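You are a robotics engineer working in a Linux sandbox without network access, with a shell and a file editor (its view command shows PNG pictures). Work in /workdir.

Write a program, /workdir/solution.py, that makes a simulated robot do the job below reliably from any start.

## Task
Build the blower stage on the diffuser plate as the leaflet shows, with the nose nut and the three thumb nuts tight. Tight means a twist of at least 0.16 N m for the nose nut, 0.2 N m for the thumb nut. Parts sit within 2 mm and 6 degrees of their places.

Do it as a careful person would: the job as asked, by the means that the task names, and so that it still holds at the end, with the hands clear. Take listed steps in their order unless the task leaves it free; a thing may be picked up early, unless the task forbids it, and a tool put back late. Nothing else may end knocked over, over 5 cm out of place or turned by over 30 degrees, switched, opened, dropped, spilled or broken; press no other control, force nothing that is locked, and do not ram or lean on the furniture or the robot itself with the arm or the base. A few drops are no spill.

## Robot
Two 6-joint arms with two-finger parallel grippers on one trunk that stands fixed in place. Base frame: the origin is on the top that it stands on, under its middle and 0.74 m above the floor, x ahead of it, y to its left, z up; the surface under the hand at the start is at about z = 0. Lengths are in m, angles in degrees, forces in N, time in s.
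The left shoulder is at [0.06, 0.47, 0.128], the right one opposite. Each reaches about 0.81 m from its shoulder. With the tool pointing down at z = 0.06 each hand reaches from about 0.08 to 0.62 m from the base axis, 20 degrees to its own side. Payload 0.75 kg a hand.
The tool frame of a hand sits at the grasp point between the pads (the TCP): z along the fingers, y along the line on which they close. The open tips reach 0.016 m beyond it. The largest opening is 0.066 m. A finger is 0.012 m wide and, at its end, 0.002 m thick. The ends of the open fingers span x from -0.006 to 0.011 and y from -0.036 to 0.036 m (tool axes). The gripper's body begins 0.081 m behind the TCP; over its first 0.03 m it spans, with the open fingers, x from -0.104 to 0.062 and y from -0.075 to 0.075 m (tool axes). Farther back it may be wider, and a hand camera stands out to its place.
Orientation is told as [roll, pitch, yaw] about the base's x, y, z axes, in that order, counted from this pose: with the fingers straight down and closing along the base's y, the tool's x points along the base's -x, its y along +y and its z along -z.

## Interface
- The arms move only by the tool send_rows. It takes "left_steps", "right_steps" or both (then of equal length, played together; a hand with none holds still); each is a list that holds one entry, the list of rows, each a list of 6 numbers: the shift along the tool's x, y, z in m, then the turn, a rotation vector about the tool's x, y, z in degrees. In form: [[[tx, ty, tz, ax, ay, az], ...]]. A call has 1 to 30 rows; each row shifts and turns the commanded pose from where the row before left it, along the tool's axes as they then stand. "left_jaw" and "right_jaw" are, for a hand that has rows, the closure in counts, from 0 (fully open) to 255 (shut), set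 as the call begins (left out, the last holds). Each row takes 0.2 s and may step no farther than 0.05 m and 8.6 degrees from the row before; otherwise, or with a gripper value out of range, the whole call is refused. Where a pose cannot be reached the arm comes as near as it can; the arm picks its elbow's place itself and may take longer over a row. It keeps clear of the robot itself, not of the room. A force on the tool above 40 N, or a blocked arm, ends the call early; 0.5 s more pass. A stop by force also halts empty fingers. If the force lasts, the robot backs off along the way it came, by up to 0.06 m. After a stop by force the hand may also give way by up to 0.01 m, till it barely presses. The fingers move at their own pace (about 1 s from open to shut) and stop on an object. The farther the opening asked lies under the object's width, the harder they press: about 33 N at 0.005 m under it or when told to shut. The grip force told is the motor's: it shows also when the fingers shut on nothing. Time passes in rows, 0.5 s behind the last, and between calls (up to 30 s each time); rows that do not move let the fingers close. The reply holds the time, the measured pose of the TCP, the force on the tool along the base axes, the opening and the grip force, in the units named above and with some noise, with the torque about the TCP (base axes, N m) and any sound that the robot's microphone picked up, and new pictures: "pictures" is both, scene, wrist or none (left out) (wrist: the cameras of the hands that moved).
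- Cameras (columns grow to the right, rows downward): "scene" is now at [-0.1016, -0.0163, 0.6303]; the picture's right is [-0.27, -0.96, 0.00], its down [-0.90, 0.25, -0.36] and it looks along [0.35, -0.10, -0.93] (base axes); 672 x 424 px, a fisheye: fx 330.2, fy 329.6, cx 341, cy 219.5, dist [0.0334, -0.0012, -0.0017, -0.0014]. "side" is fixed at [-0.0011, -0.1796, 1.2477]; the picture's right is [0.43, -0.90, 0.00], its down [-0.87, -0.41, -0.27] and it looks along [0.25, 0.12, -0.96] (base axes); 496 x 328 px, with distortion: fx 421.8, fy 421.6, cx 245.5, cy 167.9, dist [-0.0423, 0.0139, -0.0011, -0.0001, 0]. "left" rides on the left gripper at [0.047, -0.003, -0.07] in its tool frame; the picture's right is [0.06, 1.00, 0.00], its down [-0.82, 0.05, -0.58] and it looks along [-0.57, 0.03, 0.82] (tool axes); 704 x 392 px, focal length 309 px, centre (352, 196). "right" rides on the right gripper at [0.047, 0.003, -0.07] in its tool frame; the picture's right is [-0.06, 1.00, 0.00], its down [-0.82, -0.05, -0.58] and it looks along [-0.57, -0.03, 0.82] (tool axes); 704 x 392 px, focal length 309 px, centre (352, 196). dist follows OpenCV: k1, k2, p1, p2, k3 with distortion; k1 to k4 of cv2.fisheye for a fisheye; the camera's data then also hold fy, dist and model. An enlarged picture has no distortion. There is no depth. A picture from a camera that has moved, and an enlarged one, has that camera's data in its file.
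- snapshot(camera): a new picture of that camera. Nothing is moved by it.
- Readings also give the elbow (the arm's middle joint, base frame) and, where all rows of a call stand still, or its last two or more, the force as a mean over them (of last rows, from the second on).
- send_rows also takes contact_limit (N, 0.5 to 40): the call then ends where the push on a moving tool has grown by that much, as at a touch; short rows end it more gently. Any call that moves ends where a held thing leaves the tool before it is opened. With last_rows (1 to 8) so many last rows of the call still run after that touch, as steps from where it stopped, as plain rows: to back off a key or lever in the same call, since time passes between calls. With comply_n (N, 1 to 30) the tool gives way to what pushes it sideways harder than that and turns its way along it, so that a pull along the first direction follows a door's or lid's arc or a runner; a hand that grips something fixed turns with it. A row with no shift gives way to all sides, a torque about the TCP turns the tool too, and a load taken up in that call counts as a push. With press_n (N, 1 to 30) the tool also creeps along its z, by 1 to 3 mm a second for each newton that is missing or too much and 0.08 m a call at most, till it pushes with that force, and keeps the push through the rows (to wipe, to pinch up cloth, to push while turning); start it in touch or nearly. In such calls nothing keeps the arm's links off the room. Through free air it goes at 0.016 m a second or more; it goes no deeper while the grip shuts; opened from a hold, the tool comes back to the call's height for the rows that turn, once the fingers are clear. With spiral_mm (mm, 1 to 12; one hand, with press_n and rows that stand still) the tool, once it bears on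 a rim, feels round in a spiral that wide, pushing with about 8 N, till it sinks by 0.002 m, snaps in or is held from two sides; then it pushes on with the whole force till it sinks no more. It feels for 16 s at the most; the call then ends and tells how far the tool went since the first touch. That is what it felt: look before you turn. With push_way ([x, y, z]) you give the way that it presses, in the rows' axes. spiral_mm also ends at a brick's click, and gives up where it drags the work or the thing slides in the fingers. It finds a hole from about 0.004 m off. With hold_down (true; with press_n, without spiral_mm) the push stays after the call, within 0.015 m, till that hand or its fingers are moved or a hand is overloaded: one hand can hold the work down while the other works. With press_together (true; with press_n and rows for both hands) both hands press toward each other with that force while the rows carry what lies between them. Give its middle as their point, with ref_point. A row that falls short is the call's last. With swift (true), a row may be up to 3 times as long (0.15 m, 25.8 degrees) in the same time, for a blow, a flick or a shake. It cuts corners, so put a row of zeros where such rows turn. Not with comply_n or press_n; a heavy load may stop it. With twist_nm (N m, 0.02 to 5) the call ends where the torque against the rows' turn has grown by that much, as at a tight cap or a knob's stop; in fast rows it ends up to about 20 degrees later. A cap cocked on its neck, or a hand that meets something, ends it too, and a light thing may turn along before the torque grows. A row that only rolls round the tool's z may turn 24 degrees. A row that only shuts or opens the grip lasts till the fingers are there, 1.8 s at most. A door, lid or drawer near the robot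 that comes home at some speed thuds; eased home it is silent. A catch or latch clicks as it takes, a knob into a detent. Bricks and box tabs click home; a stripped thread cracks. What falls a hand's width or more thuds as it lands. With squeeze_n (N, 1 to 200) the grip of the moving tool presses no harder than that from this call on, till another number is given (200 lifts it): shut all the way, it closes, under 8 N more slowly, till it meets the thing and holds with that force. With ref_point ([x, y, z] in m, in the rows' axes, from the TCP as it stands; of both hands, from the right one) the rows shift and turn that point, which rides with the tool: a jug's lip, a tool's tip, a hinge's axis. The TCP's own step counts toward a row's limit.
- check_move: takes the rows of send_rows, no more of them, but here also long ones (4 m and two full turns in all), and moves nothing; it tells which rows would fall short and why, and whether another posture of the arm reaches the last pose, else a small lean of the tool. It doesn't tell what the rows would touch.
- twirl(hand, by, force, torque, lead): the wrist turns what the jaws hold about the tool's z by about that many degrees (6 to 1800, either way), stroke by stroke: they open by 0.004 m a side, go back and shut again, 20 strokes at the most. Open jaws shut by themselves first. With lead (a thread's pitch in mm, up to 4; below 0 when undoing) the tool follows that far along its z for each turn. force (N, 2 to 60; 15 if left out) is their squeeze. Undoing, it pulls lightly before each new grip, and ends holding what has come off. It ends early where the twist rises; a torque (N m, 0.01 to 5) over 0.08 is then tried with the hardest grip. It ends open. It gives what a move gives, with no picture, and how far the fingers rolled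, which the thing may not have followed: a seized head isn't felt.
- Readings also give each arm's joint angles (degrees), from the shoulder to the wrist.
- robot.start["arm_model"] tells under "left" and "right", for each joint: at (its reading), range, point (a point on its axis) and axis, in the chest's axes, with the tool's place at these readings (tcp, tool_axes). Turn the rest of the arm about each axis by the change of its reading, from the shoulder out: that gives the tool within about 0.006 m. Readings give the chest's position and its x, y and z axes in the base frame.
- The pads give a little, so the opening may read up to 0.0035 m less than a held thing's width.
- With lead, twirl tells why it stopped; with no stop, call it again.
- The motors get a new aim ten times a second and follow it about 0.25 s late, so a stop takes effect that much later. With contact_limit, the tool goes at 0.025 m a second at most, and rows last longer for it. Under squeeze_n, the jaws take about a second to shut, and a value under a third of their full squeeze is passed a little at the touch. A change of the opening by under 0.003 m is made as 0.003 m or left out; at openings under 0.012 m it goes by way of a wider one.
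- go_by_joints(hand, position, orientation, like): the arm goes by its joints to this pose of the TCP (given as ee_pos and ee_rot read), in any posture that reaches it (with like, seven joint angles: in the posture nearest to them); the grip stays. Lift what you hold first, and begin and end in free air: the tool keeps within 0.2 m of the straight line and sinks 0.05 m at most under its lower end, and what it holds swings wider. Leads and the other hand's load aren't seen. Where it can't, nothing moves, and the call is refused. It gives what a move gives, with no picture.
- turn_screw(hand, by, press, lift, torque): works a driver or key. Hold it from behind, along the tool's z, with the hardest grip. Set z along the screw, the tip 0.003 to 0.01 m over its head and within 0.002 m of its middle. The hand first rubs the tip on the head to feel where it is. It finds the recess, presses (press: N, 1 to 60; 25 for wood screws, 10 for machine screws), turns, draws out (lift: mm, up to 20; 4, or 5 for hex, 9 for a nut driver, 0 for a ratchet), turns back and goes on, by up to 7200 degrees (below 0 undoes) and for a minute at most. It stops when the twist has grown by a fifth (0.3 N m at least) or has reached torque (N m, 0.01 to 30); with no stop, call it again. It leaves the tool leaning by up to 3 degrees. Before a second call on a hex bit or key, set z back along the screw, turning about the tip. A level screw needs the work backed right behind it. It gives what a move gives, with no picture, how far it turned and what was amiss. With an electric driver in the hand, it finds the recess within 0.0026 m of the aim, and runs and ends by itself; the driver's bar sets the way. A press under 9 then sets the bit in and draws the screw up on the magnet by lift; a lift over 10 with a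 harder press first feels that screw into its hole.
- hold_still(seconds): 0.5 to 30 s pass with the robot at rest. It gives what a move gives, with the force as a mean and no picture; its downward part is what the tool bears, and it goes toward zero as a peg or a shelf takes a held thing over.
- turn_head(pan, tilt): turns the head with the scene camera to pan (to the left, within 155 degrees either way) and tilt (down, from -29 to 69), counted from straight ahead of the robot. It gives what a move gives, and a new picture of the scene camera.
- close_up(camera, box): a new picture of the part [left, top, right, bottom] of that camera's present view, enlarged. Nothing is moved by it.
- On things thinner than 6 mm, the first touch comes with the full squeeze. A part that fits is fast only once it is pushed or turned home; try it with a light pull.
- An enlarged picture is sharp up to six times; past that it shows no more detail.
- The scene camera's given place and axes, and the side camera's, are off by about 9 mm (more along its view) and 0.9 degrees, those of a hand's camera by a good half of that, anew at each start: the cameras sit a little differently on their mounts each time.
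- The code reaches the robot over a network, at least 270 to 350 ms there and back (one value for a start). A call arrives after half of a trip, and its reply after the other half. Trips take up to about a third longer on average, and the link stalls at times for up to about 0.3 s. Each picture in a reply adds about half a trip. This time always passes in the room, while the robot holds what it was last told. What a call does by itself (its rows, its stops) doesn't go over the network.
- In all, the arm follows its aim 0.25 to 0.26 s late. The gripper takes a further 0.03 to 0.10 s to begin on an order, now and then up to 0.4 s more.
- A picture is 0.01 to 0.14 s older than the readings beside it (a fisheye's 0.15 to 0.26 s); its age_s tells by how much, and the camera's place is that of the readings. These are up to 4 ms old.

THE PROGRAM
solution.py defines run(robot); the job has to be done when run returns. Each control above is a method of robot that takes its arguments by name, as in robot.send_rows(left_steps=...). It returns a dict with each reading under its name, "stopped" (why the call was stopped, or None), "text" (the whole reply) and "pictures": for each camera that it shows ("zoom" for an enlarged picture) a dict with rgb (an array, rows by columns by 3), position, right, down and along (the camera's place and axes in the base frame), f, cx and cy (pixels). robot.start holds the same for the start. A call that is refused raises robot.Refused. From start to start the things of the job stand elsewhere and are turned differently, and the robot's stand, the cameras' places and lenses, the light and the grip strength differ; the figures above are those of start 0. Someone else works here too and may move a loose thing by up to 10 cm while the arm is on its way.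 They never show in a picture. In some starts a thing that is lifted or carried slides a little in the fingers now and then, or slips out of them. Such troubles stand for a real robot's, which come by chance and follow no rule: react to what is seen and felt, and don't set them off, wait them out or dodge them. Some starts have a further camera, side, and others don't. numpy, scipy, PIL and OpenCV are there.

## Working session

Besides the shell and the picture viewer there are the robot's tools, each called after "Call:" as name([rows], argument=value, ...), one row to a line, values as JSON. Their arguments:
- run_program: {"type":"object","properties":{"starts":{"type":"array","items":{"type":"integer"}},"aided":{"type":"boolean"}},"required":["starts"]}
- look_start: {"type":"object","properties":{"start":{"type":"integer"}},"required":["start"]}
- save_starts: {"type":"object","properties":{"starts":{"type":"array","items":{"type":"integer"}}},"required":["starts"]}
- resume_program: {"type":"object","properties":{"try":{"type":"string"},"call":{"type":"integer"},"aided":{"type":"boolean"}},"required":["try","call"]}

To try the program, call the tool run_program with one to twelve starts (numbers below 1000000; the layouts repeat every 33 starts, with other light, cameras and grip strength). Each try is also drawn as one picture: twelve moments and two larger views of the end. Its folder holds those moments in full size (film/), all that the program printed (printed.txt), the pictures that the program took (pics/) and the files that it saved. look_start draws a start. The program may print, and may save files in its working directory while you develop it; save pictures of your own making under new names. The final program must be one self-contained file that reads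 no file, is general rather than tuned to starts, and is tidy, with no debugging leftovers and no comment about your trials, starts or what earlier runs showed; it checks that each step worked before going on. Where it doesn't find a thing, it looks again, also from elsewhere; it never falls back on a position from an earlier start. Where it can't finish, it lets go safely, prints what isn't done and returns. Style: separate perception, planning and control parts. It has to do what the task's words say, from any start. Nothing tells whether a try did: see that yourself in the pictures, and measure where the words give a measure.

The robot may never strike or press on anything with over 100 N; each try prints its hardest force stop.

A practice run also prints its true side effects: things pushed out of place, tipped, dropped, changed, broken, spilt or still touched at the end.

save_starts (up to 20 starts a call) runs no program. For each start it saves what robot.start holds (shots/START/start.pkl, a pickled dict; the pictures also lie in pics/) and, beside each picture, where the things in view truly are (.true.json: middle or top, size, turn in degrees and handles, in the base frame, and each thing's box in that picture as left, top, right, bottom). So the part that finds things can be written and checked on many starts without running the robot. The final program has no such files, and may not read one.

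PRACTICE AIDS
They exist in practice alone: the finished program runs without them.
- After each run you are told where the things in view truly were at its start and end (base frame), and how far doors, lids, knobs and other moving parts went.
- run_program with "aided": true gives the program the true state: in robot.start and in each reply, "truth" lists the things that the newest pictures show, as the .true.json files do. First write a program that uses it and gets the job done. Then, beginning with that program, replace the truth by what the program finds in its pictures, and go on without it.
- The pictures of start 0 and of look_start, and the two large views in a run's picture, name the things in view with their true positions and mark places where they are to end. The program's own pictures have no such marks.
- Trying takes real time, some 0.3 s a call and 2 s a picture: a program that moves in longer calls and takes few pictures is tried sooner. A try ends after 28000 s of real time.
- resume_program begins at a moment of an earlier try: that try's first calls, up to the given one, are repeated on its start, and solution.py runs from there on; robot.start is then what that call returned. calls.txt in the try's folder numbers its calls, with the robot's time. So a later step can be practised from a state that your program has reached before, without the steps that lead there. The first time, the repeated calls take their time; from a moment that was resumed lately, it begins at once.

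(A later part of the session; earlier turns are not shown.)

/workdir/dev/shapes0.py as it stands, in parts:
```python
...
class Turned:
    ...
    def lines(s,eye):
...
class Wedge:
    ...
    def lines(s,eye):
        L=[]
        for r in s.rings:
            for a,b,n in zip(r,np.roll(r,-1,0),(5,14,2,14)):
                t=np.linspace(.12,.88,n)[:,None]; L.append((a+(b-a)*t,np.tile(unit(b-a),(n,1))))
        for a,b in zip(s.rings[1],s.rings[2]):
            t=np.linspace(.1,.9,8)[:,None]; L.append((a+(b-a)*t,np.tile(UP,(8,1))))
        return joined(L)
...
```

Call:
run_program(starts=[1,2,6,8,9,11,14,18,21,22,26,30])

```text
start 1: the program ran to its end; ended at 3363 s after 1172 calls; force stops 0; side effects: none; picture: runs/041_start1/film.png
truly, at the start (base frame, m): diffuser vane middle [0.159, 0.129, 0.011], turned 115.0 degrees; diffuser vane middle [0.39, 0.185, 0.011], turned 157.0 degrees; diffuser vane middle [0.203, -0.273, 0.011], turned -135.0 degrees; diffuser vane middle [0.335, -0.288, 0.011], turned 170.0 degrees; diffuser vane middle [0.139, 0.359, 0.011], turned 85.0 degrees; diffuser vane middle [0.451, -0.113, 0.011], turned 93.0 degrees; diffuser vane middle [0.253, 0.426, 0.011], turned 24.0 degrees; diffuser vane middle [0.097, 0.123, 0.011], turned -132.0 degrees; diffuser vane middle [0.352, 0.022, 0.011], turned -1.0 degrees; shaft collar middle [0.193, 0.188, 0.005], turned 50.0 degrees; labyrinth seal middle [0.368, 0.1, 0.006], turned 41.0 degrees; stage impeller middle [0.436, 0.283, 0.023], turned -126.0 degrees; inlet shroud middle [0.441, -0.496, 0.023], turned 102.0 degrees; spacer sleeve middle [0.151, -0.38, 0.008], turned -77.0 degrees; spacer sleeve middle [0.268, -0.4, 0.008], turned -30.0 degrees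; spacer sleeve middle [0.384, -0.235, 0.008], turned -124.0 degrees
truly, at the end (base frame, m): diffuser vane middle [0.159, 0.134, 0.011], turned 119.0 degrees; diffuser vane middle [0.39, 0.185, 0.011], turned 157.0 degrees; diffuser vane middle [0.203, -0.273, 0.011], turned -135.0 degrees; diffuser vane middle [0.335, -0.288, 0.011], turned 170.0 degrees; diffuser vane middle [0.139, 0.359, 0.011], turned 85.0 degrees; diffuser vane middle [0.451, -0.113, 0.011], turned 93.0 degrees; diffuser vane middle [0.253, 0.426, 0.011], turned 24.0 degrees; diffuser vane middle [0.097, 0.123, 0.011], turned -132.0 degrees; diffuser vane middle [0.352, 0.022, 0.011], turned -1.0 degrees; shaft collar middle [0.31, -0.099, 0.041], turned -166.0 degrees; labyrinth seal middle [0.31, -0.1, 0.038], turned 69.0 degrees; stage impeller middle [0.31, -0.1, 0.069], turned -66.0 degrees; inlet shroud middle [0.304, -0.089, 0.089], turned 30.0 degrees; nose nut middle [0.31, -0.1, 0.105], turned -180.0 degrees; thumb nut middle [0.256, -0.093, 0.08], turned -38.0 degrees; thumb nut middle [0.178, -0.465, 0.008], turned 106.0 degrees
MODE B
   252 #102 KIND shaft collar done lacks False
   332 #146 KIND labyrinth seal done lacks False
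   400 #181 KIND impeller done lacks False
   650 #305 KIND nose nut done lacks False
  1080 #500 KIND spacer sleeve done lacks False
  1143 #534 KIND inlet shroud done lacks False
  3357 #1171 KIND thumb nut GIVEN UP the fingers missed the thumb nut lacks True
clock 3363.2 calls 1173 pics 413 real 10035 cpu 232 seated 9

start 2: the program ran to its end; ended at 1783 s after 653 calls; force stops 0; side effects: none; picture: runs/041_start2/film.png
truly, at the start (base frame, m): diffuser vane middle [0.338, 0.149, 0.011], turned 3.0 degrees; diffuser vane middle [0.258, 0.164, 0.011], turned -100.0 degrees; diffuser vane middle [0.345, 0.228, 0.011], turned -121.0 degrees; diffuser vane middle [0.413, 0.145, 0.011], turned -133.0 degrees; diffuser vane middle [0.291, 0.223, 0.011], turned -77.0 degrees; diffuser vane middle [0.389, 0.091, 0.011], turned 25.0 degrees; diffuser vane middle [0.393, -0.202, 0.011], turned -133.0 degrees; diffuser vane middle [0.409, 0.299, 0.011], turned 44.0 degrees; diffuser vane middle [0.332, 0.095, 0.011], turned -75.0 degrees; shaft collar middle [0.454, 0.049, 0.005], turned -56.0 degrees; labyrinth seal middle [0.147, 0.19, 0.006], turned -13.0 degrees; stage impeller middle [0.048, 0.256, 0.023], turned 125.0 degrees; inlet shroud middle [0.402, -0.495, 0.023], turned 163.0 degrees; spacer sleeve middle [0.168, -0.365, 0.008], turned -12.0 degrees; spacer sleeve middle [0.128, -0.013, 0.008], turned 177.0 degrees; nose nut middle [0.397, 0.355, 0.011], turned 165.0 degrees
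truly, at the end (base frame, m): diffuser vane middle [0.357, -0.013, 0.055], turned 95.0 degrees; diffuser vane middle [0.254, -0.027, 0.055], turned -145.0 degrees; diffuser vane middle [0.252, -0.069, 0.055], turned -105.0 degrees; diffuser vane middle [0.278, -0.101, 0.055], turned -65.0 degrees; diffuser vane middle [0.323, 0.009, 0.055], turned 135.0 degrees; diffuser vane middle [0.354, -0.091, 0.055], turned 15.0 degrees; diffuser vane middle [0.318, -0.11, 0.055], turned -24.0 degrees; diffuser vane middle [0.371, -0.053, 0.055], turned 55.0 degrees; diffuser vane middle [0.282, 0.004, 0.055], turned 175.0 degrees; shaft collar middle [0.454, 0.049, 0.005], turned -56.0 degrees; labyrinth seal middle [0.147, 0.19, 0.006], turned -13.0 degrees; stage impeller middle [0.048, 0.256, 0.023], turned 125.0 degrees; inlet shroud middle [0.402, -0.495, 0.023], turned 163.0 degrees; spacer sleeve middle [0.168, -0.365, 0.008], turned -12.0 degrees; spacer sleeve middle [0.128, -0.013, 0.008], turned 177.0 degrees; nose nut middle [0.397, 0.355, 0.011], turned 165.0 degrees
MODE A
  1778 #652 KIND diffuser vane done lacks False
clock 1783.0 calls 654 pics 182 real 5396 cpu 193 seated 9

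start 6: the program ran to its end; ended at 1759 s after 675 calls; force stops 1, the hardest at 40 N; side effects: none; picture: runs/041_start6/film.png
truly, at the start (base frame, m): diffuser vane middle [0.467, 0.082, 0.011], turned 160.0 degrees; diffuser vane middle [0.469, 0.197, 0.011], turned 151.0 degrees; diffuser vane middle [0.299, 0.288, 0.011], turned 111.0 degrees; diffuser vane middle [0.288, 0.087, 0.011], turned -104.0 degrees; diffuser vane middle [0.438, 0.42, 0.011], turned 32.0 degrees; diffuser vane middle [0.286, 0.149, 0.011], turned -82.0 degrees; diffuser vane middle [0.167, 0.055, 0.011], turned -80.0 degrees; diffuser vane middle [0.479, -0.13, 0.011], turned 156.0 degrees; diffuser vane middle [0.242, 0.05, 0.011], turned -74.0 degrees; shaft collar middle [0.288, 0.209, 0.005], turned -8.0 degrees; labyrinth seal middle [0.41, 0.092, 0.006], turned 5.0 degrees; stage impeller middle [0.41, 0.3, 0.023], turned -129.0 degrees; inlet shroud middle [0.437, -0.459, 0.023], turned -83.0 degrees; spacer sleeve middle [0.451, -0.188, 0.008], turned 33.0 degrees; spacer sleeve middle [0.405, -0.249, 0.008], turned -74.0 degrees; spacer sleeve middle [0.158, -0.561, 0.008], turned 24.0 degrees
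truly, at the end (base frame, m): diffuser vane middle [0.323, -0.041, 0.055], turned 135.0 degrees; diffuser vane middle [0.37, -0.103, 0.055], turned 55.0 degrees; diffuser vane middle [0.253, -0.118, 0.055], turned -105.0 degrees; diffuser vane middle [0.282, -0.046, 0.055], turned 175.0 degrees; diffuser vane middle [0.254, -0.078, 0.055], turned -144.0 degrees; diffuser vane middle [0.355, -0.141, 0.055], turned 15.0 degrees; diffuser vane middle [0.318, -0.16, 0.055], turned -25.0 degrees; diffuser vane middle [0.358, -0.064, 0.055], turned 95.0 degrees; diffuser vane middle [0.278, -0.151, 0.055], turned -65.0 degrees; shaft collar middle [0.288, 0.209, 0.005], turned -8.0 degrees; labyrinth seal middle [0.41, 0.092, 0.006], turned 5.0 degrees; stage impeller middle [0.41, 0.3, 0.023], turned -129.0 degrees; inlet shroud middle [0.437, -0.459, 0.023], turned -83.0 degrees; spacer sleeve middle [0.451, -0.188, 0.008], turned 33.0 degrees; spacer sleeve middle [0.405, -0.249, 0.008], turned -74.0 degrees; spacer sleeve middle [0.158, -0.561, 0.008], turned 24.0 degrees
MODE A
  1752 #672 KIND diffuser vane done lacks False
clock 1759.0 calls 676 pics 208 real 5590 cpu 167 seated 9

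start 8: the program ran to its end; ended at 1967 s after 761 calls; force stops 0; side effects: none; picture: runs/041_start8/film.png
truly, at the start (base frame, m): diffuser vane middle [0.291, 0.131, 0.011], turned 57.0 degrees; diffuser vane middle [0.077, 0.075, 0.011], turned -64.0 degrees; diffuser vane middle [0.279, 0.053, 0.011], turned -136.0 degrees; diffuser vane middle [0.457, -0.204, 0.011], turned 29.0 degrees; diffuser vane middle [0.35, 0.074, 0.011], turned -116.0 degrees; diffuser vane middle [0.068, 0.339, 0.011], turned 1.0 degrees; diffuser vane middle [0.242, 0.216, 0.011], turned 114.0 degrees; diffuser vane middle [0.395, 0.144, 0.011], turned -150.0 degrees; diffuser vane middle [0.19, 0.358, 0.011], turned -161.0 degrees; shaft collar middle [0.479, 0.159, 0.005], turned -123.0 degrees; labyrinth seal middle [0.384, 0.418, 0.006], turned 113.0 degrees; stage impeller middle [0.351, 0.251, 0.023], turned 115.0 degrees; inlet shroud middle [0.461, -0.484, 0.023], turned 87.0 degrees; spacer sleeve middle [0.317, -0.443, 0.008], turned -124.0 degrees; spacer sleeve middle [0.119, -0.091, 0.008], turned -136.0 degrees; nose nut middle [0.459, -0.068, 0.011], turned 120.0 degrees
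truly, at the end (base frame, m): diffuser vane middle [0.282, -0.047, 0.055], turned 175.0 degrees; diffuser vane middle [0.278, -0.151, 0.055], turned -65.0 degrees; diffuser vane middle [0.323, -0.041, 0.055], turned 135.0 degrees; diffuser vane middle [0.318, -0.16, 0.055], turned -25.0 degrees; diffuser vane middle [0.255, -0.077, 0.055], turned -144.0 degrees; diffuser vane middle [0.354, -0.14, 0.055], turned 15.0 degrees; diffuser vane middle [0.358, -0.063, 0.055], turned 95.0 degrees; diffuser vane middle [0.252, -0.118, 0.055], turned -105.0 degrees; diffuser vane middle [0.37, -0.103, 0.055], turned 56.0 degrees; shaft collar middle [0.479, 0.159, 0.005], turned -123.0 degrees; labyrinth seal middle [0.384, 0.418, 0.006], turned 113.0 degrees; stage impeller middle [0.351, 0.251, 0.023], turned 115.0 degrees; inlet shroud middle [0.461, -0.484, 0.023], turned 87.0 degrees; spacer sleeve middle [0.317, -0.443, 0.008], turned -124.0 degrees; spacer sleeve middle [0.239, -0.25, 0.008], turned -102.0 degrees; nose nut middle [0.459, -0.068, 0.011], turned 120.0 degrees
MODE A
  1962 #760 KIND diffuser vane done lacks False
clock 1967.1 calls 762 pics 212 real 6027 cpu 182 seated 9

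start 9: the program ran to its end; ended at 1494 s after 575 calls; force stops 0; side effects: none; picture: runs/041_start9/film.png
truly, at the start (base frame, m): diffuser vane middle [0.212, 0.142, 0.011], turned 79.0 degrees; diffuser vane middle [0.299, 0.081, 0.011], turned -159.0 degrees; diffuser vane middle [0.293, 0.375, 0.011], turned 145.0 degrees; diffuser vane middle [0.414, 0.003, 0.011], turned -21.0 degrees; diffuser vane middle [0.326, 0.133, 0.011], turned 23.0 degrees; diffuser vane middle [0.06, 0.184, 0.011], turned -60.0 degrees; diffuser vane middle [0.055, -0.094, 0.011], turned -113.0 degrees; diffuser vane middle [0.245, 0.036, 0.011], turned 168.0 degrees; diffuser vane middle [0.094, 0.038, 0.011], turned -70.0 degrees; shaft collar middle [0.175, 0.27, 0.005], turned 122.0 degrees; labyrinth seal middle [0.316, 0.293, 0.006], turned -148.0 degrees; stage impeller middle [0.487, 0.2, 0.023], turned 71.0 degrees; inlet shroud middle [0.332, -0.565, 0.023], turned -143.0 degrees; spacer sleeve middle [0.354, 0.069, 0.008], turned 87.0 degrees; spacer sleeve middle [0.431, -0.193, 0.008], turned 110.0 degrees; spacer sleeve middle [0.291, -0.405, 0.008], turned -89.0 degrees
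truly, at the end (base frame, m): diffuser vane middle [0.272, -0.041, 0.055], turned 135.0 degrees; diffuser vane middle [0.203, -0.119, 0.055], turned -105.0 degrees; diffuser vane middle [0.308, -0.064, 0.055], turned 95.0 degrees; diffuser vane middle [0.204, -0.077, 0.055], turned -145.0 degrees; diffuser vane middle [0.228, -0.152, 0.055], turned -65.0 degrees; diffuser vane middle [0.32, -0.103, 0.055], turned 55.0 degrees; diffuser vane middle [0.304, -0.14, 0.055], turned 15.0 degrees; diffuser vane middle [0.232, -0.047, 0.055], turned 175.0 degrees; diffuser vane middle [0.268, -0.16, 0.055], turned -25.0 degrees; shaft collar middle [0.175, 0.27, 0.005], turned 122.0 degrees; labyrinth seal middle [0.316, 0.293, 0.006], turned -148.0 degrees; stage impeller middle [0.487, 0.2, 0.023], turned 71.0 degrees; inlet shroud middle [0.332, -0.565, 0.023], turned -143.0 degrees; spacer sleeve middle [0.354, 0.069, 0.008], turned 87.0 degrees; spacer sleeve middle [0.291, -0.405, 0.008], turned -89.0 degrees; nose nut middle [0.058, 0.251, 0.011], turned -160.0 degrees
MODE A
  1487 #574 KIND diffuser vane done lacks False
clock 1493.4 calls 576 pics 174 real 4692 cpu 130 seated 9

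start 11: the program ran to its end; ended at 3638 s after 1302 calls; force stops 0; side effects: none; picture: runs/041_start11/film.png
truly, at the start (base frame, m): diffuser vane middle [0.453, 0.173, 0.011], turned -113.0 degrees; diffuser vane middle [0.222, 0.406, 0.011], turned 28.0 degrees; diffuser vane middle [0.45, -0.073, 0.011], turned 59.0 degrees; diffuser vane middle [0.132, 0.049, 0.011], turned -26.0 degrees; diffuser vane middle [0.29, 0.212, 0.011], turned -157.0 degrees; diffuser vane middle [0.243, 0.282, 0.011], turned -50.0 degrees; diffuser vane middle [0.128, -0.044, 0.011], turned -95.0 degrees; diffuser vane middle [0.375, 0.177, 0.011], turned -161.0 degrees; diffuser vane middle [0.182, 0.287, 0.011], turned -139.0 degrees; shaft collar middle [0.381, 0.312, 0.005], turned 127.0 degrees; labyrinth seal middle [0.163, 0.172, 0.006], turned -112.0 degrees; stage impeller middle [0.529, 0.42, 0.023], turned 72.0 degrees; inlet shroud middle [0.384, -0.365, 0.023], turned -2.0 degrees; spacer sleeve middle [0.157, -0.373, 0.008], turned 65.0 degrees; spacer sleeve middle [0.109, -0.157, 0.008], turned -88.0 degrees; spacer sleeve middle [0.426, -0.136, 0.008], turned 39.0 degrees
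truly, at the end (base frame, m): diffuser vane middle [0.453, 0.173, 0.011], turned -113.0 degrees; diffuser vane middle [0.222, 0.406, 0.011], turned 28.0 degrees; diffuser vane middle [0.45, -0.073, 0.011], turned 59.0 degrees; diffuser vane middle [0.132, 0.049, 0.011], turned -26.0 degrees; diffuser vane middle [0.29, 0.212, 0.011], turned -157.0 degrees; diffuser vane middle [0.243, 0.282, 0.011], turned -50.0 degrees; diffuser vane middle [0.128, -0.044, 0.011], turned -95.0 degrees; diffuser vane middle [0.375, 0.177, 0.011], turned -161.0 degrees; diffuser vane middle [0.182, 0.287, 0.011], turned -139.0 degrees; shaft collar middle [0.31, 0.0, 0.041], turned -84.0 degrees; labyrinth seal middle [0.31, 0.0, 0.038], turned -20.0 degrees; stage impeller middle [0.31, 0.0, 0.069], turned 108.0 degrees; inlet shroud middle [0.303, -0.012, 0.089], turned 150.0 degrees; spacer sleeve middle [0.263, -0.082, 0.058], turned -111.0 degrees; nose nut middle [0.31, 0.0, 0.105], turned 1.0 degrees; thumb nut middle [0.245, 0.029, 0.08], turned 48.0 degrees
MODE B
   314 #132 KIND shaft collar done lacks False
   466 #224 KIND labyrinth seal done lacks False
   531 #260 KIND impeller done lacks False
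   743 #367 KIND nose nut done lacks False
  1051 #518 KIND spacer sleeve done lacks False
  1118 #550 KIND inlet shroud done lacks False
  3638 #1302 KIND thumb nut GIVEN UP no free way was found for the right arm lacks True
The right arm was not parked: no free way was found for the right arm.
clock 3637.5 calls 1303 pics 513 real 10227 cpu 267 seated 9

start 14: the program ran to its end; ended at 1863 s after 617 calls; force stops 0; side effects: none; picture: runs/041_start14/film.png
truly, at the start (base frame, m): diffuser vane middle [0.398, 0.013, 0.011], turned -101.0 degrees; diffuser vane middle [0.004, 0.26, 0.011], turned 6.0 degrees; diffuser vane middle [0.068, 0.118, 0.011], turned -105.0 degrees; diffuser vane middle [0.148, -0.099, 0.011], turned 87.0 degrees; diffuser vane middle [0.392, 0.137, 0.011], turned -78.0 degrees; diffuser vane middle [0.489, 0.294, 0.011], turned -44.0 degrees; diffuser vane middle [0.163, 0.354, 0.011], turned -34.0 degrees; diffuser vane middle [0.352, 0.343, 0.011], turned 6.0 degrees; diffuser vane middle [0.302, 0.119, 0.011], turned 48.0 degrees; shaft collar middle [0.342, 0.392, 0.005], turned 102.0 degrees; labyrinth seal middle [0.335, 0.245, 0.006], turned 121.0 degrees; stage impeller middle [0.208, 0.242, 0.023], turned -127.0 degrees; inlet shroud middle [0.323, -0.48, 0.023], turned 66.0 degrees; spacer sleeve middle [0.118, -0.321, 0.008], turned -129.0 degrees; spacer sleeve middle [0.381, -0.199, 0.008], turned 179.0 degrees; spacer sleeve middle [0.12, 0.061, 0.008], turned 109.0 degrees
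truly, at the end (base frame, m): diffuser vane middle [0.268, -0.11, 0.055], turned -25.0 degrees; diffuser vane middle [0.202, -0.068, 0.055], turned -105.0 degrees; diffuser vane middle [0.307, -0.013, 0.055], turned 95.0 degrees; diffuser vane middle [0.148, -0.099, 0.011], turned 87.0 degrees; diffuser vane middle [0.227, -0.101, 0.055], turned -65.0 degrees; diffuser vane middle [0.204, -0.027, 0.055], turned -145.0 degrees; diffuser vane middle [0.32, -0.053, 0.055], turned 55.0 degrees; diffuser vane middle [0.232, 0.004, 0.055], turned 175.0 degrees; diffuser vane middle [0.273, 0.009, 0.055], turned 135.0 degrees; shaft collar middle [0.342, 0.392, 0.005], turned 102.0 degrees; labyrinth seal middle [0.335, 0.245, 0.006], turned 121.0 degrees; stage impeller middle [0.208, 0.242, 0.023], turned -127.0 degrees; inlet shroud middle [0.323, -0.48, 0.023], turned 66.0 degrees; spacer sleeve middle [0.118, -0.321, 0.008], turned -129.0 degrees; spacer sleeve middle [0.381, -0.199, 0.008], turned 179.0 degrees; spacer sleeve middle [0.12, 0.061, 0.008], turned 109.0 degrees
MODE A
  1852 #616 KIND diffuser vane enough lacks True
clock 1862.8 calls 618 pics 230 real 5600 cpu 120 seated 8

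start 18: the program ran to its end; ended at 1423 s after 671 calls; force stops 0; side effects: none; picture: runs/041_start18/film.png
truly, at the start (base frame, m): diffuser vane middle [0.147, 0.243, 0.011], turned 29.0 degrees; diffuser vane middle [0.16, 0.175, 0.011], turned -157.0 degrees; diffuser vane middle [0.221, 0.43, 0.011], turned -155.0 degrees; diffuser vane middle [0.198, 0.505, 0.011], turned -120.0 degrees; diffuser vane middle [0.278, 0.664, 0.011], turned -179.0 degrees; diffuser vane middle [0.096, 0.314, 0.011], turned 67.0 degrees; diffuser vane middle [0.115, 0.154, 0.011], turned -81.0 degrees; diffuser vane middle [0.446, 0.116, 0.011], turned 100.0 degrees; diffuser vane middle [0.371, 0.593, 0.011], turned -141.0 degrees; shaft collar middle [0.337, 0.492, 0.005], turned -97.0 degrees; labyrinth seal middle [0.323, 0.393, 0.006], turned 150.0 degrees; stage impeller middle [0.523, 0.477, 0.023], turned 24.0 degrees; inlet shroud middle [0.476, -0.243, 0.023], turned -8.0 degrees; spacer sleeve middle [0.222, -0.178, 0.008], turned -34.0 degrees; spacer sleeve middle [0.229, -0.105, 0.008], turned 59.0 degrees; nose nut middle [0.315, 0.31, 0.011], turned 21.0 degrees
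truly, at the end (base frame, m): diffuser vane middle [0.147, 0.243, 0.011], turned 29.0 degrees; diffuser vane middle [0.16, 0.175, 0.011], turned -157.0 degrees; diffuser vane middle [0.221, 0.43, 0.011], turned -155.0 degrees; diffuser vane middle [0.198, 0.505, 0.011], turned -120.0 degrees; diffuser vane middle [0.278, 0.664, 0.011], turned -179.0 degrees; diffuser vane middle [0.096, 0.314, 0.011], turned 67.0 degrees; diffuser vane middle [0.115, 0.154, 0.011], turned -81.0 degrees; diffuser vane middle [0.446, 0.116, 0.011], turned 100.0 degrees; diffuser vane middle [0.371, 0.593, 0.011], turned -141.0 degrees; labyrinth seal middle [0.31, 0.1, 0.038], turned 29.0 degrees; stage impeller middle [0.31, 0.1, 0.069], turned -129.0 degrees; inlet shroud middle [0.303, 0.089, 0.089], turned 150.0 degrees; nose nut middle [0.31, 0.1, 0.105], turned -132.0 degrees; thumb nut middle [0.283, -0.19, 0.008], turned 57.0 degrees; thumb nut middle [0.263, 0.019, 0.08], turned -25.0 degrees; thumb nut middle [0.263, 0.181, 0.08], turned -120.0 degrees
MODE B
   194 #86 KIND shaft collar done lacks False
   286 #135 KIND labyrinth seal done lacks False
   363 #175 KIND impeller done lacks False
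   578 #283 KIND nose nut done lacks False
   953 #434 KIND spacer sleeve enough lacks True
  1051 #480 KIND inlet shroud done lacks False
  1416 #670 KIND thumb nut enough lacks False
clock 1422.8 calls 672 pics 134 real 5154 cpu 74 seated 9

start 21: the program ran to its end; ended at 827 s after 383 calls; force stops 0; side effects: none; picture: runs/041_start21/film.png
truly, at the start (base frame, m): diffuser vane middle [0.169, 0.227, 0.011], turned 31.0 degrees; diffuser vane middle [0.075, 0.085, 0.011], turned -139.0 degrees; diffuser vane middle [0.199, 0.139, 0.011], turned 60.0 degrees; diffuser vane middle [0.4, -0.132, 0.011], turned -113.0 degrees; diffuser vane middle [0.483, 0.341, 0.011], turned -35.0 degrees; diffuser vane middle [0.277, 0.35, 0.011], turned -56.0 degrees; diffuser vane middle [0.055, -0.083, 0.011], turned -5.0 degrees; diffuser vane middle [0.184, 0.364, 0.011], turned -63.0 degrees; diffuser vane middle [0.25, 0.286, 0.011], turned 154.0 degrees; shaft collar middle [0.251, 0.132, 0.005], turned -27.0 degrees; labyrinth seal middle [0.324, 0.261, 0.006], turned -167.0 degrees; stage impeller middle [0.361, 0.139, 0.023], turned -101.0 degrees; inlet shroud middle [0.353, -0.381, 0.023], turned 177.0 degrees; spacer sleeve middle [0.124, -0.012, 0.008], turned 168.0 degrees; spacer sleeve middle [0.116, -0.055, 0.008], turned -24.0 degrees; spacer sleeve middle [0.171, -0.388, 0.008], turned 71.0 degrees
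truly, at the end (base frame, m): diffuser vane middle [0.32, -0.053, 0.055], turned 55.0 degrees; diffuser vane middle [0.305, -0.091, 0.055], turned 15.0 degrees; diffuser vane middle [0.308, -0.014, 0.055], turned 95.0 degrees; diffuser vane middle [0.273, 0.009, 0.055], turned 135.0 degrees; diffuser vane middle [0.232, 0.004, 0.055], turned 175.0 degrees; diffuser vane middle [0.455, 0.084, 0.004], turned 169.0 degrees; diffuser vane middle [0.228, -0.101, 0.055], turned -64.0 degrees; diffuser vane middle [0.268, -0.11, 0.055], turned -25.0 degrees; diffuser vane middle [0.204, -0.027, 0.055], turned -145.0 degrees; shaft collar middle [0.251, 0.132, 0.005], turned -27.0 degrees; labyrinth seal middle [0.324, 0.261, 0.006], turned -167.0 degrees; stage impeller middle [0.361, 0.139, 0.023], turned -101.0 degrees; inlet shroud middle [0.353, -0.381, 0.023], turned 177.0 degrees; spacer sleeve middle [0.124, -0.012, 0.008], turned 168.0 degrees; spacer sleeve middle [0.116, -0.055, 0.008], turned -24.0 degrees; spacer sleeve middle [0.171, -0.388, 0.008], turned 71.0 degrees
MODE A
   812 #382 KIND diffuser vane enough lacks True
clock 827.0 calls 384 pics 90 real 2996 cpu 93 seated 8

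start 22: the program ran to its end; ended at 2064 s after 855 calls; force stops 0; side effects: none; picture: runs/041_start22/film.png
truly, at the start (base frame, m): diffuser vane middle [0.202, 0.222, 0.011], turned 4.0 degrees; diffuser vane middle [0.387, 0.369, 0.011], turned 100.0 degrees; diffuser vane middle [0.38, 0.501, 0.011], turned -57.0 degrees; diffuser vane middle [0.331, 0.44, 0.011], turned 151.0 degrees; diffuser vane middle [0.359, 0.309, 0.011], turned 8.0 degrees; diffuser vane middle [0.121, 0.137, 0.011], turned -22.0 degrees; diffuser vane middle [0.47, 0.273, 0.011], turned -149.0 degrees; diffuser vane middle [0.46, 0.074, 0.011], turned -168.0 degrees; diffuser vane middle [0.236, 0.312, 0.011], turned -161.0 degrees; shaft collar middle [0.303, 0.277, 0.005], turned -63.0 degrees; labyrinth seal middle [0.135, 0.352, 0.006], turned -147.0 degrees; stage impeller middle [0.461, 0.45, 0.023], turned -14.0 degrees; inlet shroud middle [0.218, -0.323, 0.023], turned 178.0 degrees; spacer sleeve middle [0.26, 0.262, 0.008], turned -39.0 degrees; spacer sleeve middle [0.066, 0.023, 0.008], turned 3.0 degrees; spacer sleeve middle [0.341, -0.087, 0.008], turned -106.0 degrees
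truly, at the end (base frame, m): diffuser vane middle [0.202, 0.222, 0.011], turned 4.0 degrees; diffuser vane middle [0.387, 0.369, 0.011], turned 100.0 degrees; diffuser vane middle [0.38, 0.501, 0.011], turned -57.0 degrees; diffuser vane middle [0.331, 0.44, 0.011], turned 151.0 degrees; diffuser vane middle [0.359, 0.309, 0.011], turned 8.0 degrees; diffuser vane middle [0.121, 0.137, 0.011], turned -22.0 degrees; diffuser vane middle [0.47, 0.273, 0.011], turned -149.0 degrees; diffuser vane middle [0.46, 0.074, 0.011], turned -168.0 degrees; diffuser vane middle [0.236, 0.312, 0.011], turned -161.0 degrees; shaft collar middle [0.31, 0.1, 0.041], turned -91.0 degrees; labyrinth seal middle [0.31, 0.1, 0.038], turned -145.0 degrees; stage impeller middle [0.31, 0.1, 0.069], turned 16.0 degrees; inlet shroud middle [0.304, 0.112, 0.089], turned 30.0 degrees; spacer sleeve middle [0.339, 0.294, 0.008], turned -115.0 degrees; spacer sleeve middle [0.263, 0.182, 0.058], turned 139.0 degrees; spacer sleeve middle [0.263, 0.019, 0.058], turned -137.0 degrees
MODE B
   268 #104 KIND shaft collar done lacks False
   348 #151 KIND labyrinth seal done lacks False
   422 #191 KIND impeller done lacks False
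   663 #308 KIND nose nut done lacks False
  1050 #464 KIND spacer sleeve enough lacks True
  1198 #542 KIND inlet shroud done lacks False
  2055 #854 KIND thumb nut enough lacks False
clock 2064.2 calls 856 pics 214 real 6537 cpu 132 seated 9

start 26: the program ran to its end; ended at 1394 s after 558 calls; force stops 0; side effects: none; picture: runs/041_start26/film.png
truly, at the start (base frame, m): diffuser vane middle [0.331, 0.397, 0.011], turned 105.0 degrees; diffuser vane middle [0.16, -0.015, 0.011], turned -38.0 degrees; diffuser vane middle [0.257, 0.234, 0.011], turned -61.0 degrees; diffuser vane middle [0.169, 0.144, 0.011], turned -88.0 degrees; diffuser vane middle [0.254, 0.31, 0.011], turned -80.0 degrees; diffuser vane middle [0.457, 0.054, 0.011], turned 128.0 degrees; diffuser vane middle [0.412, 0.133, 0.011], turned 126.0 degrees; diffuser vane middle [0.354, 0.277, 0.011], turned -173.0 degrees; diffuser vane middle [0.494, 0.216, 0.011], turned 125.0 degrees; shaft collar middle [0.16, 0.049, 0.005], turned 127.0 degrees; labyrinth seal middle [0.067, 0.103, 0.006], turned -156.0 degrees; stage impeller middle [0.5, 0.413, 0.023], turned 89.0 degrees; inlet shroud middle [0.351, -0.392, 0.023], turned -109.0 degrees; spacer sleeve middle [0.34, -0.183, 0.008], turned 76.0 degrees; spacer sleeve middle [0.374, -0.14, 0.008], turned 36.0 degrees; spacer sleeve middle [0.13, -0.254, 0.008], turned 153.0 degrees
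truly, at the end (base frame, m): diffuser vane middle [0.354, -0.041, 0.055], turned 15.0 degrees; diffuser vane middle [0.253, -0.018, 0.055], turned -105.0 degrees; diffuser vane middle [0.282, 0.054, 0.055], turned 175.0 degrees; diffuser vane middle [0.254, 0.023, 0.055], turned -145.0 degrees; diffuser vane middle [0.323, 0.059, 0.055], turned 135.0 degrees; diffuser vane middle [0.318, -0.06, 0.055], turned -25.0 degrees; diffuser vane middle [0.37, -0.003, 0.055], turned 55.0 degrees; diffuser vane middle [0.358, 0.036, 0.055], turned 95.0 degrees; diffuser vane middle [0.277, -0.051, 0.055], turned -65.0 degrees; shaft collar middle [0.16, 0.049, 0.005], turned 127.0 degrees; labyrinth seal middle [0.067, 0.103, 0.006], turned -156.0 degrees; stage impeller middle [0.5, 0.413, 0.023], turned 89.0 degrees; inlet shroud middle [0.351, -0.392, 0.023], turned -109.0 degrees; spacer sleeve middle [0.34, -0.183, 0.008], turned 76.0 degrees; spacer sleeve middle [0.374, -0.14, 0.008], turned 36.0 degrees; spacer sleeve middle [0.13, -0.254, 0.008], turned 153.0 degrees
MODE A
  1388 #557 KIND diffuser vane done lacks False
clock 1393.5 calls 559 pics 160 real 4505 cpu 148 seated 9

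start 30: the program ran to its end; ended at 1370 s after 700 calls; force stops 0; side effects: none; picture: runs/041_start30/film.png
truly, at the start (base frame, m): diffuser vane middle [0.537, 0.347, 0.011], turned 74.0 degrees; diffuser vane middle [0.298, 0.351, 0.011], turned 160.0 degrees; diffuser vane middle [0.098, 0.272, 0.011], turned 95.0 degrees; diffuser vane middle [0.473, -0.034, 0.011], turned 137.0 degrees; diffuser vane middle [0.241, 0.421, 0.011], turned 98.0 degrees; diffuser vane middle [0.061, 0.101, 0.011], turned -90.0 degrees; diffuser vane middle [0.373, 0.022, 0.011], turned -139.0 degrees; diffuser vane middle [0.474, 0.293, 0.011], turned 135.0 degrees; diffuser vane middle [0.347, 0.307, 0.011], turned -95.0 degrees; shaft collar middle [0.293, 0.241, 0.005], turned 41.0 degrees; labyrinth seal middle [0.254, 0.088, 0.006], turned 49.0 degrees; stage impeller middle [0.102, -0.042, 0.023], turned -176.0 degrees; inlet shroud middle [0.381, -0.434, 0.023], turned 74.0 degrees; spacer sleeve middle [0.115, -0.134, 0.008], turned -141.0 degrees; spacer sleeve middle [0.259, -0.241, 0.008], turned 85.0 degrees; spacer sleeve middle [0.058, -0.245, 0.008], turned -123.0 degrees
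truly, at the end (base frame, m): diffuser vane middle [0.537, 0.347, 0.011], turned 74.0 degrees; diffuser vane middle [0.298, 0.351, 0.011], turned 160.0 degrees; diffuser vane middle [0.098, 0.272, 0.011], turned 95.0 degrees; diffuser vane middle [0.473, -0.034, 0.011], turned 137.0 degrees; diffuser vane middle [0.241, 0.421, 0.011], turned 98.0 degrees; diffuser vane middle [0.061, 0.101, 0.011], turned -90.0 degrees; diffuser vane middle [0.373, 0.022, 0.011], turned -139.0 degrees; diffuser vane middle [0.474, 0.293, 0.011], turned 135.0 degrees; diffuser vane middle [0.347, 0.307, 0.011], turned -95.0 degrees; shaft collar middle [0.31, -0.1, 0.041], turned -81.0 degrees; labyrinth seal middle [0.31, -0.1, 0.038], turned 67.0 degrees; stage impeller middle [0.31, -0.1, 0.069], turned -115.0 degrees; inlet shroud middle [0.303, -0.112, 0.089], turned 150.0 degrees; spacer sleeve middle [0.404, -0.101, 0.058], turned 14.0 degrees; spacer sleeve middle [0.262, -0.182, 0.058], turned -4.0 degrees; spacer sleeve middle [0.263, -0.019, 0.058], turned -94.0 degrees
MODE B
   203 #88 KIND shaft collar done lacks False
   305 #136 KIND labyrinth seal done lacks False
   372 #179 KIND impeller done lacks False
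   618 #309 KIND nose nut done lacks False
   870 #444 KIND spacer sleeve done lacks False
   958 #492 KIND inlet shroud done lacks False
  1361 #699 KIND thumb nut enough lacks False
clock 1370.2 calls 701 pics 124 real 4763 cpu 97 seated 10
```

```bash
cd /workdir; cat > dev/fl.sh <<'EOF'
#!/bin/bash
r=$1; shift
for s in "$@"; do echo "== $s"; grep "DROP\|LUMP\|RETR\|TROUBLE\|KIND" runs/${r}_start$s/lines.txt | grep -v "dev drop" | sed 's/np.float64//g; s/array//g; s/diffuser vane//; s/[(),'"'"']//g; s/  */ /g; s/\. / /g' | cut -c1-150 | head -${N:-40}; done
EOF
chmod +x dev/fl.sh; dev/fl.sh 041 2 6 8 9 14 21 26
```

```text
== 2
 240 #94 DROP [-17 90 111.]
 366 #123 LUMP hint [-17 87 137.] [-18 93 50.] yaw 23 size [39 12 21.] tips 11.0 v 50 60 state 5
 366 #123 RETRIEVAL left lean 0 spin 180 w 12 cost 2.8
 393 #133 TROUBLE the fingers took hold of something fixed beside the 
 547 #164 LUMP hint [-18 93 61.] [-17 94 49.] yaw 18 size [39 12 21.] tips 4.0 v 69 79 state 7
 547 #164 RETRIEVAL right lean -3 spin 0 w 13 cost 1.9
 650 #216 TROUBLE the left arm was stopped: stopped in row 7 left hand: the held thing left the tool; the commanded pose is now the measured one
 678 #229 DROP [ 38 276 59.]
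 785 #289 DROP [ -6 20 141.]
 912 #317 LUMP hint [ -5 20 167.] [-34 -5 31.] yaw 21 size [38 33 32.] tips 14.0 v 109 119 state 18
 912 #317 RETRIEVAL right lean 0 spin 36 w 28 cost 40.6
 1293 #472 DROP [ 5 -35 111.]
 1436 #503 LUMP hint [ 5 -32 139.] [-18 -5 33.] yaw 90 size [38 22 16.] tips 1.5 v 149 159 state 29
 1436 #503 RETRIEVAL right lean -19 spin 90 w 38 cost 6.6
 1590 #565 TROUBLE the is no longer where it was
 1778 #652 KIND done lacks False
== 6
 232 #104 DROP [ 31 78 110.]
 356 #133 LUMP hint [ 34 82 136.] [56 79 49.] yaw 9 size [22 39 12.] tips 1.5 v 54 64 state 5
 356 #133 RETRIEVAL right lean 0 spin 90 w 22 cost 29.4
 512 #212 DROP [-45 55 111.]
 631 #241 LUMP hint [-45 52 137.] [-64 1 50.] yaw 21 size [22 39 11.] tips 1.5 v 85 95 state 11
 631 #241 RETRIEVAL right lean 0 spin 90 w 22 cost 29.8
 719 #287 TROUBLE the left arm was stopped: stopped in row 3 left hand: the force on the tool passed its limit at 40 N the readings are from after the
 827 #339 DROP [-38 -21 108.]
 929 #367 LUMP hint [-35 -22 135.] [-46 -1 50.] yaw 90 size [38 12 21.] tips 1.5 v 122 132 state 18
 929 #367 RETRIEVAL right lean 0 spin 270 w 38 cost 28.0
 1281 #515 DROP [-33 8 135.]
 1394 #546 LUMP hint [-31 11 158.] [-20 12 31.] yaw 90 size [21 38 22.] tips 7.0 v 166 176 state 29
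 1394 #546 RETRIEVAL right lean -19 spin 72 w 32 cost 17.5
 1426 #559 TROUBLE the fingers took hold of something fixed beside the 
 1573 #593 LUMP hint [-20 12 43.] [-25 12 32.] yaw 71 size [23 39 19.] tips 1.5 v 187 197 state 31
 1573 #593 RETRIEVAL right lean 0 spin 90 w 24 cost 29.1
 1752 #672 KIND done lacks False
== 8
 284 #108 DROP [-45 28 112.]
 408 #138 LUMP hint [-45 28 137.] [-53 46 49.] yaw 43 size [22 39 12.] tips 1.5 v 59 69 state 5
 408 #138 RETRIEVAL right lean 0 spin 90 w 22 cost 28.9
 539 #205 DROP [-24 85 110.]
 674 #236 LUMP hint [-24 82 136.] [-10 85 49.] yaw 86 size [11 38 21.] tips 4.0 v 91 101 state 11
 674 #236 RETRIEVAL left lean -3 spin 234 w 31 cost 5.0
 842 #327 TROUBLE the has shifted too far in the fingers
 912 #368 DROP [-26 60 109.]
 1028 #396 LUMP hint [-26 64 134.] [ 1 48 49.] yaw 51 size [22 39 14.] tips 1.5 v 124 134 state 17
 1028 #396 RETRIEVAL right lean 0 spin 0 w 39 cost 32.2
 1157 #436 LUMP hint [ 128 -227 15.] [ 127 -230 -0.] yaw 29 size [39 22 11.] tips 1.5 v 147 152 state 19
 1157 #436 RETRIEVAL right lean -3 spin 0 w 22 cost 3.7
 1176 #445 TROUBLE the fingers took hold of something fixed beside the 
 1463 #571 DROP [-36 70 108.]
 1587 #598 LUMP hint [-35 71 136.] [-97 19 50.] yaw 45 size [39 12 21.] tips 1.5 v 179 189 state 29
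 1587 #598 RETRIEVAL left lean -7 spin 180 w 12 cost 27.8
 1962 #760 KIND done lacks False
== 9
 299 #113 DROP [ 56 -1 108.]
 422 #147 LUMP hint [ 54 -2 131.] [76 52 49.] yaw 64 size [22 39 12.] tips 1.5 v 67 77 state 5
 422 #147 RETRIEVAL right lean 0 spin 270 w 22 cost 28.9
 582 #230 DROP [ 0 43 108.]
 714 #261 LUMP hint [ -4 42 133.] [-22 -11 31.] yaw 37 size [23 39 18.] tips 3.0 v 102 112 state 11
 714 #261 RETRIEVAL right lean -19 spin 180 w 39 cost 54.0
 890 #345 DROP [-41 35 109.]
 1020 #375 LUMP hint [-40 33 135.] [-46 34 49.] yaw 3 size [39 22 12.] tips 1.5 v 134 144 state 17
 1020 #375 RETRIEVAL right lean 0 spin 90 w 39 cost 33.2
 1391 #534 DROP [-29 79 108.]
 1487 #574 KIND done lacks False
== 14
 547 #162 DROP [-29 57 111.]
 648 #188 LUMP hint [-24 56 137.] [11 66 49.] yaw 83 size [22 39 12.] tips 1.5 v 92 102 state 5
 648 #188 RETRIEVAL right lean 0 spin 90 w 22 cost 29.7
 801 #233 LUMP hint [ 61 -165 15.] None v 112 122 state 7
 896 #287 DROP [ 81 30 109.]
 1036 #320 LUMP hint [ 82 27 134.] [86 20 49.] yaw 35 size [39 22 12.] tips 1.5 v 139 149 state 12
 1036 #320 RETRIEVAL right lean 12 spin 0 w 22 cost 29.9
 1191 #364 LUMP hint [ 25 188 16.] None v 160 170 state 14
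 1377 #450 DROP [-51 -3 109.]
 1522 #483 LUMP hint [-47 -4 138.] [-16 22 31.] yaw 30 size [39 22 16.] tips 1.5 v 190 200 state 21
 1522 #483 RETRIEVAL right lean -19 spin 90 w 39 cost 44.8
 1661 #523 LUMP hint [ 182 -307 12.] None v 211 216 state 23
 1852 #616 KIND enough lacks True
== 21
 230 #103 DROP [ 22 56 110.]
 333 #160 DROP [ 76 23 106.]
 553 #271 DROP [-30 -47 112.]
 812 #382 KIND enough lacks True
== 26
 233 #98 DROP [-81 -23 81.]
 336 #122 LUMP hint [-80 -22 103.] [-74 -13 49.] yaw 56 size [22 39 12.] tips 1.5 v 55 64 state 5
 336 #122 RETRIEVAL right lean 0 spin 90 w 22 cost 29.2
 468 #190 DROP [ 32 65 141.]
 584 #251 DROP [ -3 -8 137.]
 750 #285 LUMP hint [ -4 -9 161.] [ 9 -19 32.] yaw 83 size [23 39 15.] tips 1.5 v 95 105 state 15
 750 #285 RETRIEVAL right lean 12 spin 0 w 39 cost 40.9
 1116 #444 DROP [ 17 -62 110.]
 1217 #470 LUMP hint [ 20 -57 133.] [25 -0 30.] yaw 5 size [22 39 14.] tips 1.5 v 137 147 state 27
 1217 #470 RETRIEVAL left lean 22 spin 180 w 39 cost 33.7
 1388 #557 KIND done lacks False
```

```bash
cd /workdir && grep -h "fast" runs/041_start*/lines.txt | cut -c1-80 | awk '{print $4,$5,$6,$7,$8}' | tr '\n' ';' | sed 's/np.float64//g' ; echo; N=30 dev/fl.sh 041 1 11 18 22 30 | grep -v "KIND.*done"
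```

```text
True [114.3, 114.3, 114.2, 114.3];False [64.1, 64.1, 70.6, 73.1];True [95.6, 95.6, 95.5, 95.5];True [117.7, 117.8, 117.8, 117.7];True [101.0, 101.0, 101.0, 101.0];False [66.3, 66.4, 71.9, 72.2];False [66.3, 66.3, 74.5, 75.4];False [47.6, 47.6, 50.5, 50.9];True [115.3, 115.3, 115.4, 115.4];True [95.6, 95.7, 95.8, 95.7];True [95.9, 96.0, 96.0, 95.9];True [74.8, 74.8, 76.6, 77.1];False [67.8, 67.9, 70.7, 71.5];False [68.5, 68.6, 70.9, 71.4];False [54.2, 54.2, 57.5, 57.8];True [116.5, 116.6, 116.7, 116.6];False [68.8, 68.8, 72.3, 72.3];True [98.9, 99.0, 99.0, 99.0];False [93.2, 93.3, 96.9, 97.3];True [96.7, 96.8, 96.8, 96.8];False [65.0, 65.1, 71.7, 71.8];False [49.3, 51.1, 54.6, 55.6];False [44.2, 44.4, 50.6, 50.5];True [112.5, 112.6, 112.5, 112.6];True [94.4, 94.4, 94.4, 94.4];True [95.7, 95.9, 96.0, 95.9];False [66.1, 69.3, 75.7, 75.8];False [66.1, 66.1, 69.6, 70.3];False [66.0, 66.1, 70.5, 70.8];True [52.6, 52.6, 54.1, 56.3];False [47.7, 47.7, 51.9, 52.1];False [67.1, 67.1, 70.6, 70.8];False [65.1, 65.2, 68.7, 70.2];False [66.1, 66.2, 70.7, 71.5];True [16.5, 16.6, 18.3, 19.4];False [65.2, 65.2, 70.0, 70.7];False [65.3, 65.6, 70.5, 71.0];False [46.0, 46.0, 49.6, 50.0];False [65.0, 65.1, 68.9, 69.2];
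== 1
 190 #67 DROP shaft collar [-114 281 63.]
 271 #111 DROP labyrinth seal [ 62 200 82.]
 350 #155 DROP impeller [129 384 83.]
 419 #190 DROP nose nut [148 178 84.]
 514 #230 TROUBLE the nose nut is no longer where it was
 676 #322 DROP spacer sleeve [ 73 -135 87.]
 763 #369 DROP spacer sleeve [-42 67 137.]
 890 #400 LUMP spacer sleeve hint [-45 76 156.] [ 2 65 47.] yaw 63 size [21 17 20.] tips 5.0 v 97 107 state 24
 890 #400 RETRIEVAL left lean -7 spin 180 w 17 cost 3.4
 1100 #511 DROP inlet shroud [ 141 -395 65.]
 1159 #543 DROP thumb nut [-168 108 98.]
 1340 #637 DROP thumb nut [-54 8 139.]
 1495 #676 LUMP thumb nut hint [-57 7 158.] [ 4 -85 45.] yaw 9 size [26 22 26.] tips 7.0 v 150 160 state 38
 1495 #676 RETRIEVAL right lean -12 spin 90 w 26 cost 31.9
 1524 #686 TROUBLE the fingers missed the thumb nut
 1672 #720 LUMP thumb nut hint [ 4 -85 58.] [ 69 -42 46.] yaw 73 size [26 23 26.] tips 7.0 v 171 181 state 40
 1672 #720 RETRIEVAL right lean -19 spin 72 w 28 cost 47.9
 1702 #729 TROUBLE the fingers missed the thumb nut
 1819 #759 LUMP thumb nut hint [ 69 -42 60.] [ 12 -137 58.] yaw 4 size [26 24 25.] tips 9.0 v 193 203 state 42
 1819 #759 RETRIEVAL right lean 12 spin 90 w 26 cost 3.6
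 1842 #766 TROUBLE the fingers missed the thumb nut
 1968 #791 LUMP thumb nut hint [ 12 -137 71.] [ 39 -68 43.] yaw 34 size [26 21 27.] tips 7.0 v 212 217 state 44
 1968 #791 RETRIEVAL right lean -45 spin 90 w 27 cost 118.7
 1990 #799 TROUBLE the fingers missed the thumb nut
== 11
 189 #71 DROP shaft collar [ 74 313 94.]
 331 #141 DROP labyrinth seal [-144 168 91.]
 483 #234 DROP impeller [224 422 60.]
 555 #271 DROP nose nut [ 26 485 74.]
 768 #377 DROP spacer sleeve [-201 -156 97.]
 840 #423 DROP spacer sleeve [ 97 1 111.]
 1073 #529 DROP inlet shroud [ 75 -379 67.]
 1134 #559 DROP thumb nut [ -86 -159 94.]
 1355 #673 DROP thumb nut [-66 29 107.]
 1506 #710 LUMP thumb nut hint [-63 33 127.] [-141 -50 92.] yaw 14 size [24 26 25.] tips 10.0 v 151 161 state 34
 1506 #710 RETRIEVAL right lean 0 spin 0 w 26 cost 3.5
 1527 #718 TROUBLE the fingers missed the thumb nut
 1672 #757 LUMP thumb nut hint [-141 -50 105.] [-183 -7 -12.] yaw 85 size [18 26 26.] tips 8.0 v 180 190 state 36
 1672 #757 RETRIEVAL left lean 0 spin 180 w 26 cost 7.3
 1707 #768 TROUBLE the fingers missed the thumb nut
 1856 #812 LUMP thumb nut hint [-183 -7 2.] [-187 -8 -11.] yaw 79 size [21 26 27.] tips 8.0 v 211 221 state 38
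 1856 #812 RETRIEVAL right lean 0 spin 0 w 26 cost 7.7
 1891 #824 TROUBLE the fingers missed the thumb nut
 2064 #874 LUMP thumb nut hint [-187 -8 3.] [-186 -8 -11.] yaw 90 size [22 25 27.] tips 7.0 v 246 256 state 40
 2064 #874 RETRIEVAL right lean 0 spin 0 w 25 cost 5.0
 2087 #882 TROUBLE the fingers missed the thumb nut
 2238 #924 LUMP thumb nut hint [-186 -8 3.] [-185 -10 -11.] yaw 90 size [26 26 23.] tips 5.0 v 277 287 state 42
 2238 #924 RETRIEVAL left lean -3 spin 180 w 26 cost 6.9
 2270 #934 TROUBLE the fingers missed the thumb nut
== 18
 142 #56 DROP shaft collar [ 30 393 93.]
 214 #96 DROP labyrinth seal [ 13 292 94.]
 306 #145 DROP impeller [214 377 74.]
 386 #186 DROP nose nut [ 6 197 99.]
 598 #293 DROP spacer sleeve [156 59 43.]
 702 #348 DROP spacer sleeve [-39 -16 108.]
 828 #379 LUMP spacer sleeve hint [-38 -16 127.] None v 92 102 state 19
 953 #434 KIND spacer sleeve enough lacks True
 978 #444 DROP inlet shroud [ 163 -353 79.]
 1074 #491 DROP thumb nut [-141 -147 59.]
 1265 #590 DROP thumb nut [-266 -383 60.]
 1416 #670 KIND thumb nut enough lacks False
== 22
 204 #71 DROP shaft collar [ -5 174 86.]
 283 #114 DROP labyrinth seal [-175 248 50.]
 366 #162 DROP impeller [153 351 50.]
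 439 #200 DROP nose nut [-80 371 61.]
 680 #318 DROP spacer sleeve [-47 160 69.]
 748 #352 TROUBLE there is no room for the fingers at the spacer sleeve
 774 #363 DROP spacer sleeve [-52 68 108.]
 909 #393 LUMP spacer sleeve hint [-44 65 127.] [-38 69 50.] yaw 27 size [21 17 20.] tips 5.0 v 99 109 state 21
 909 #393 RETRIEVAL left lean 0 spin 288 w 21 cost 5.8
 1050 #464 KIND spacer sleeve enough lacks True
 1074 #475 DROP inlet shroud [ -89 -406 73.]
 1135 #508 TROUBLE the inlet shroud is not in its seat
 1224 #554 DROP thumb nut [-147 -31 73.]
 1406 #647 DROP thumb nut [-45 -82 110.]
 1534 #677 LUMP thumb nut hint [-47 -80 130.] [-22 -86 47.] yaw 27 size [26 22 27.] tips 7.0 v 151 161 state 36
 1534 #677 RETRIEVAL right lean -26 spin 90 w 26 cost 102.8
 1563 #690 TROUBLE the fingers missed the thumb nut
 1705 #721 LUMP thumb nut hint [-22 -86 61.] [-95 -5 53.] yaw 90 size [25 24 24.] tips 9.0 v 171 181 state 38
 1705 #721 RETRIEVAL left lean -3 spin 90 w 25 cost 2.5
 1732 #731 TROUBLE the fingers missed the thumb nut
 1861 #762 LUMP thumb nut hint [-95 -5 65.] [-34 -74 73.] yaw 14 size [26 25 24.] tips 5.0 v 192 202 state 40
 1861 #762 RETRIEVAL left lean -7 spin 216 w 27 cost 7.2
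 2055 #854 KIND thumb nut enough lacks False
== 30
 141 #55 DROP shaft collar [-17 339 50.]
 226 #99 DROP labyrinth seal [-57 190 74.]
 320 #146 DROP impeller [-206 61 70.]
 396 #189 DROP nose nut [ 33 292 100.]
 430 #206 TROUBLE the left arm was stopped: stopped in row 9 left hand: the held thing left the tool; the commanded pose is now the measured one
 640 #320 DROP spacer sleeve [-195 -30 60.]
 712 #360 DROP spacer sleeve [-252 -143 80.]
 890 #454 TROUBLE the right arm was stopped: stopped in row 2 right hand: the held thing left the tool; the commanded pose is now the measured one
 912 #467 DROP inlet shroud [ 85 -335 46.]
 972 #502 DROP thumb nut [ 119 -153 79.]
 1152 #601 DROP thumb nut [-202 -233 81.]
 1218 #623 TROUBLE the thumb nut is no longer where it was
 1361 #699 KIND thumb nut enough lacks False
```

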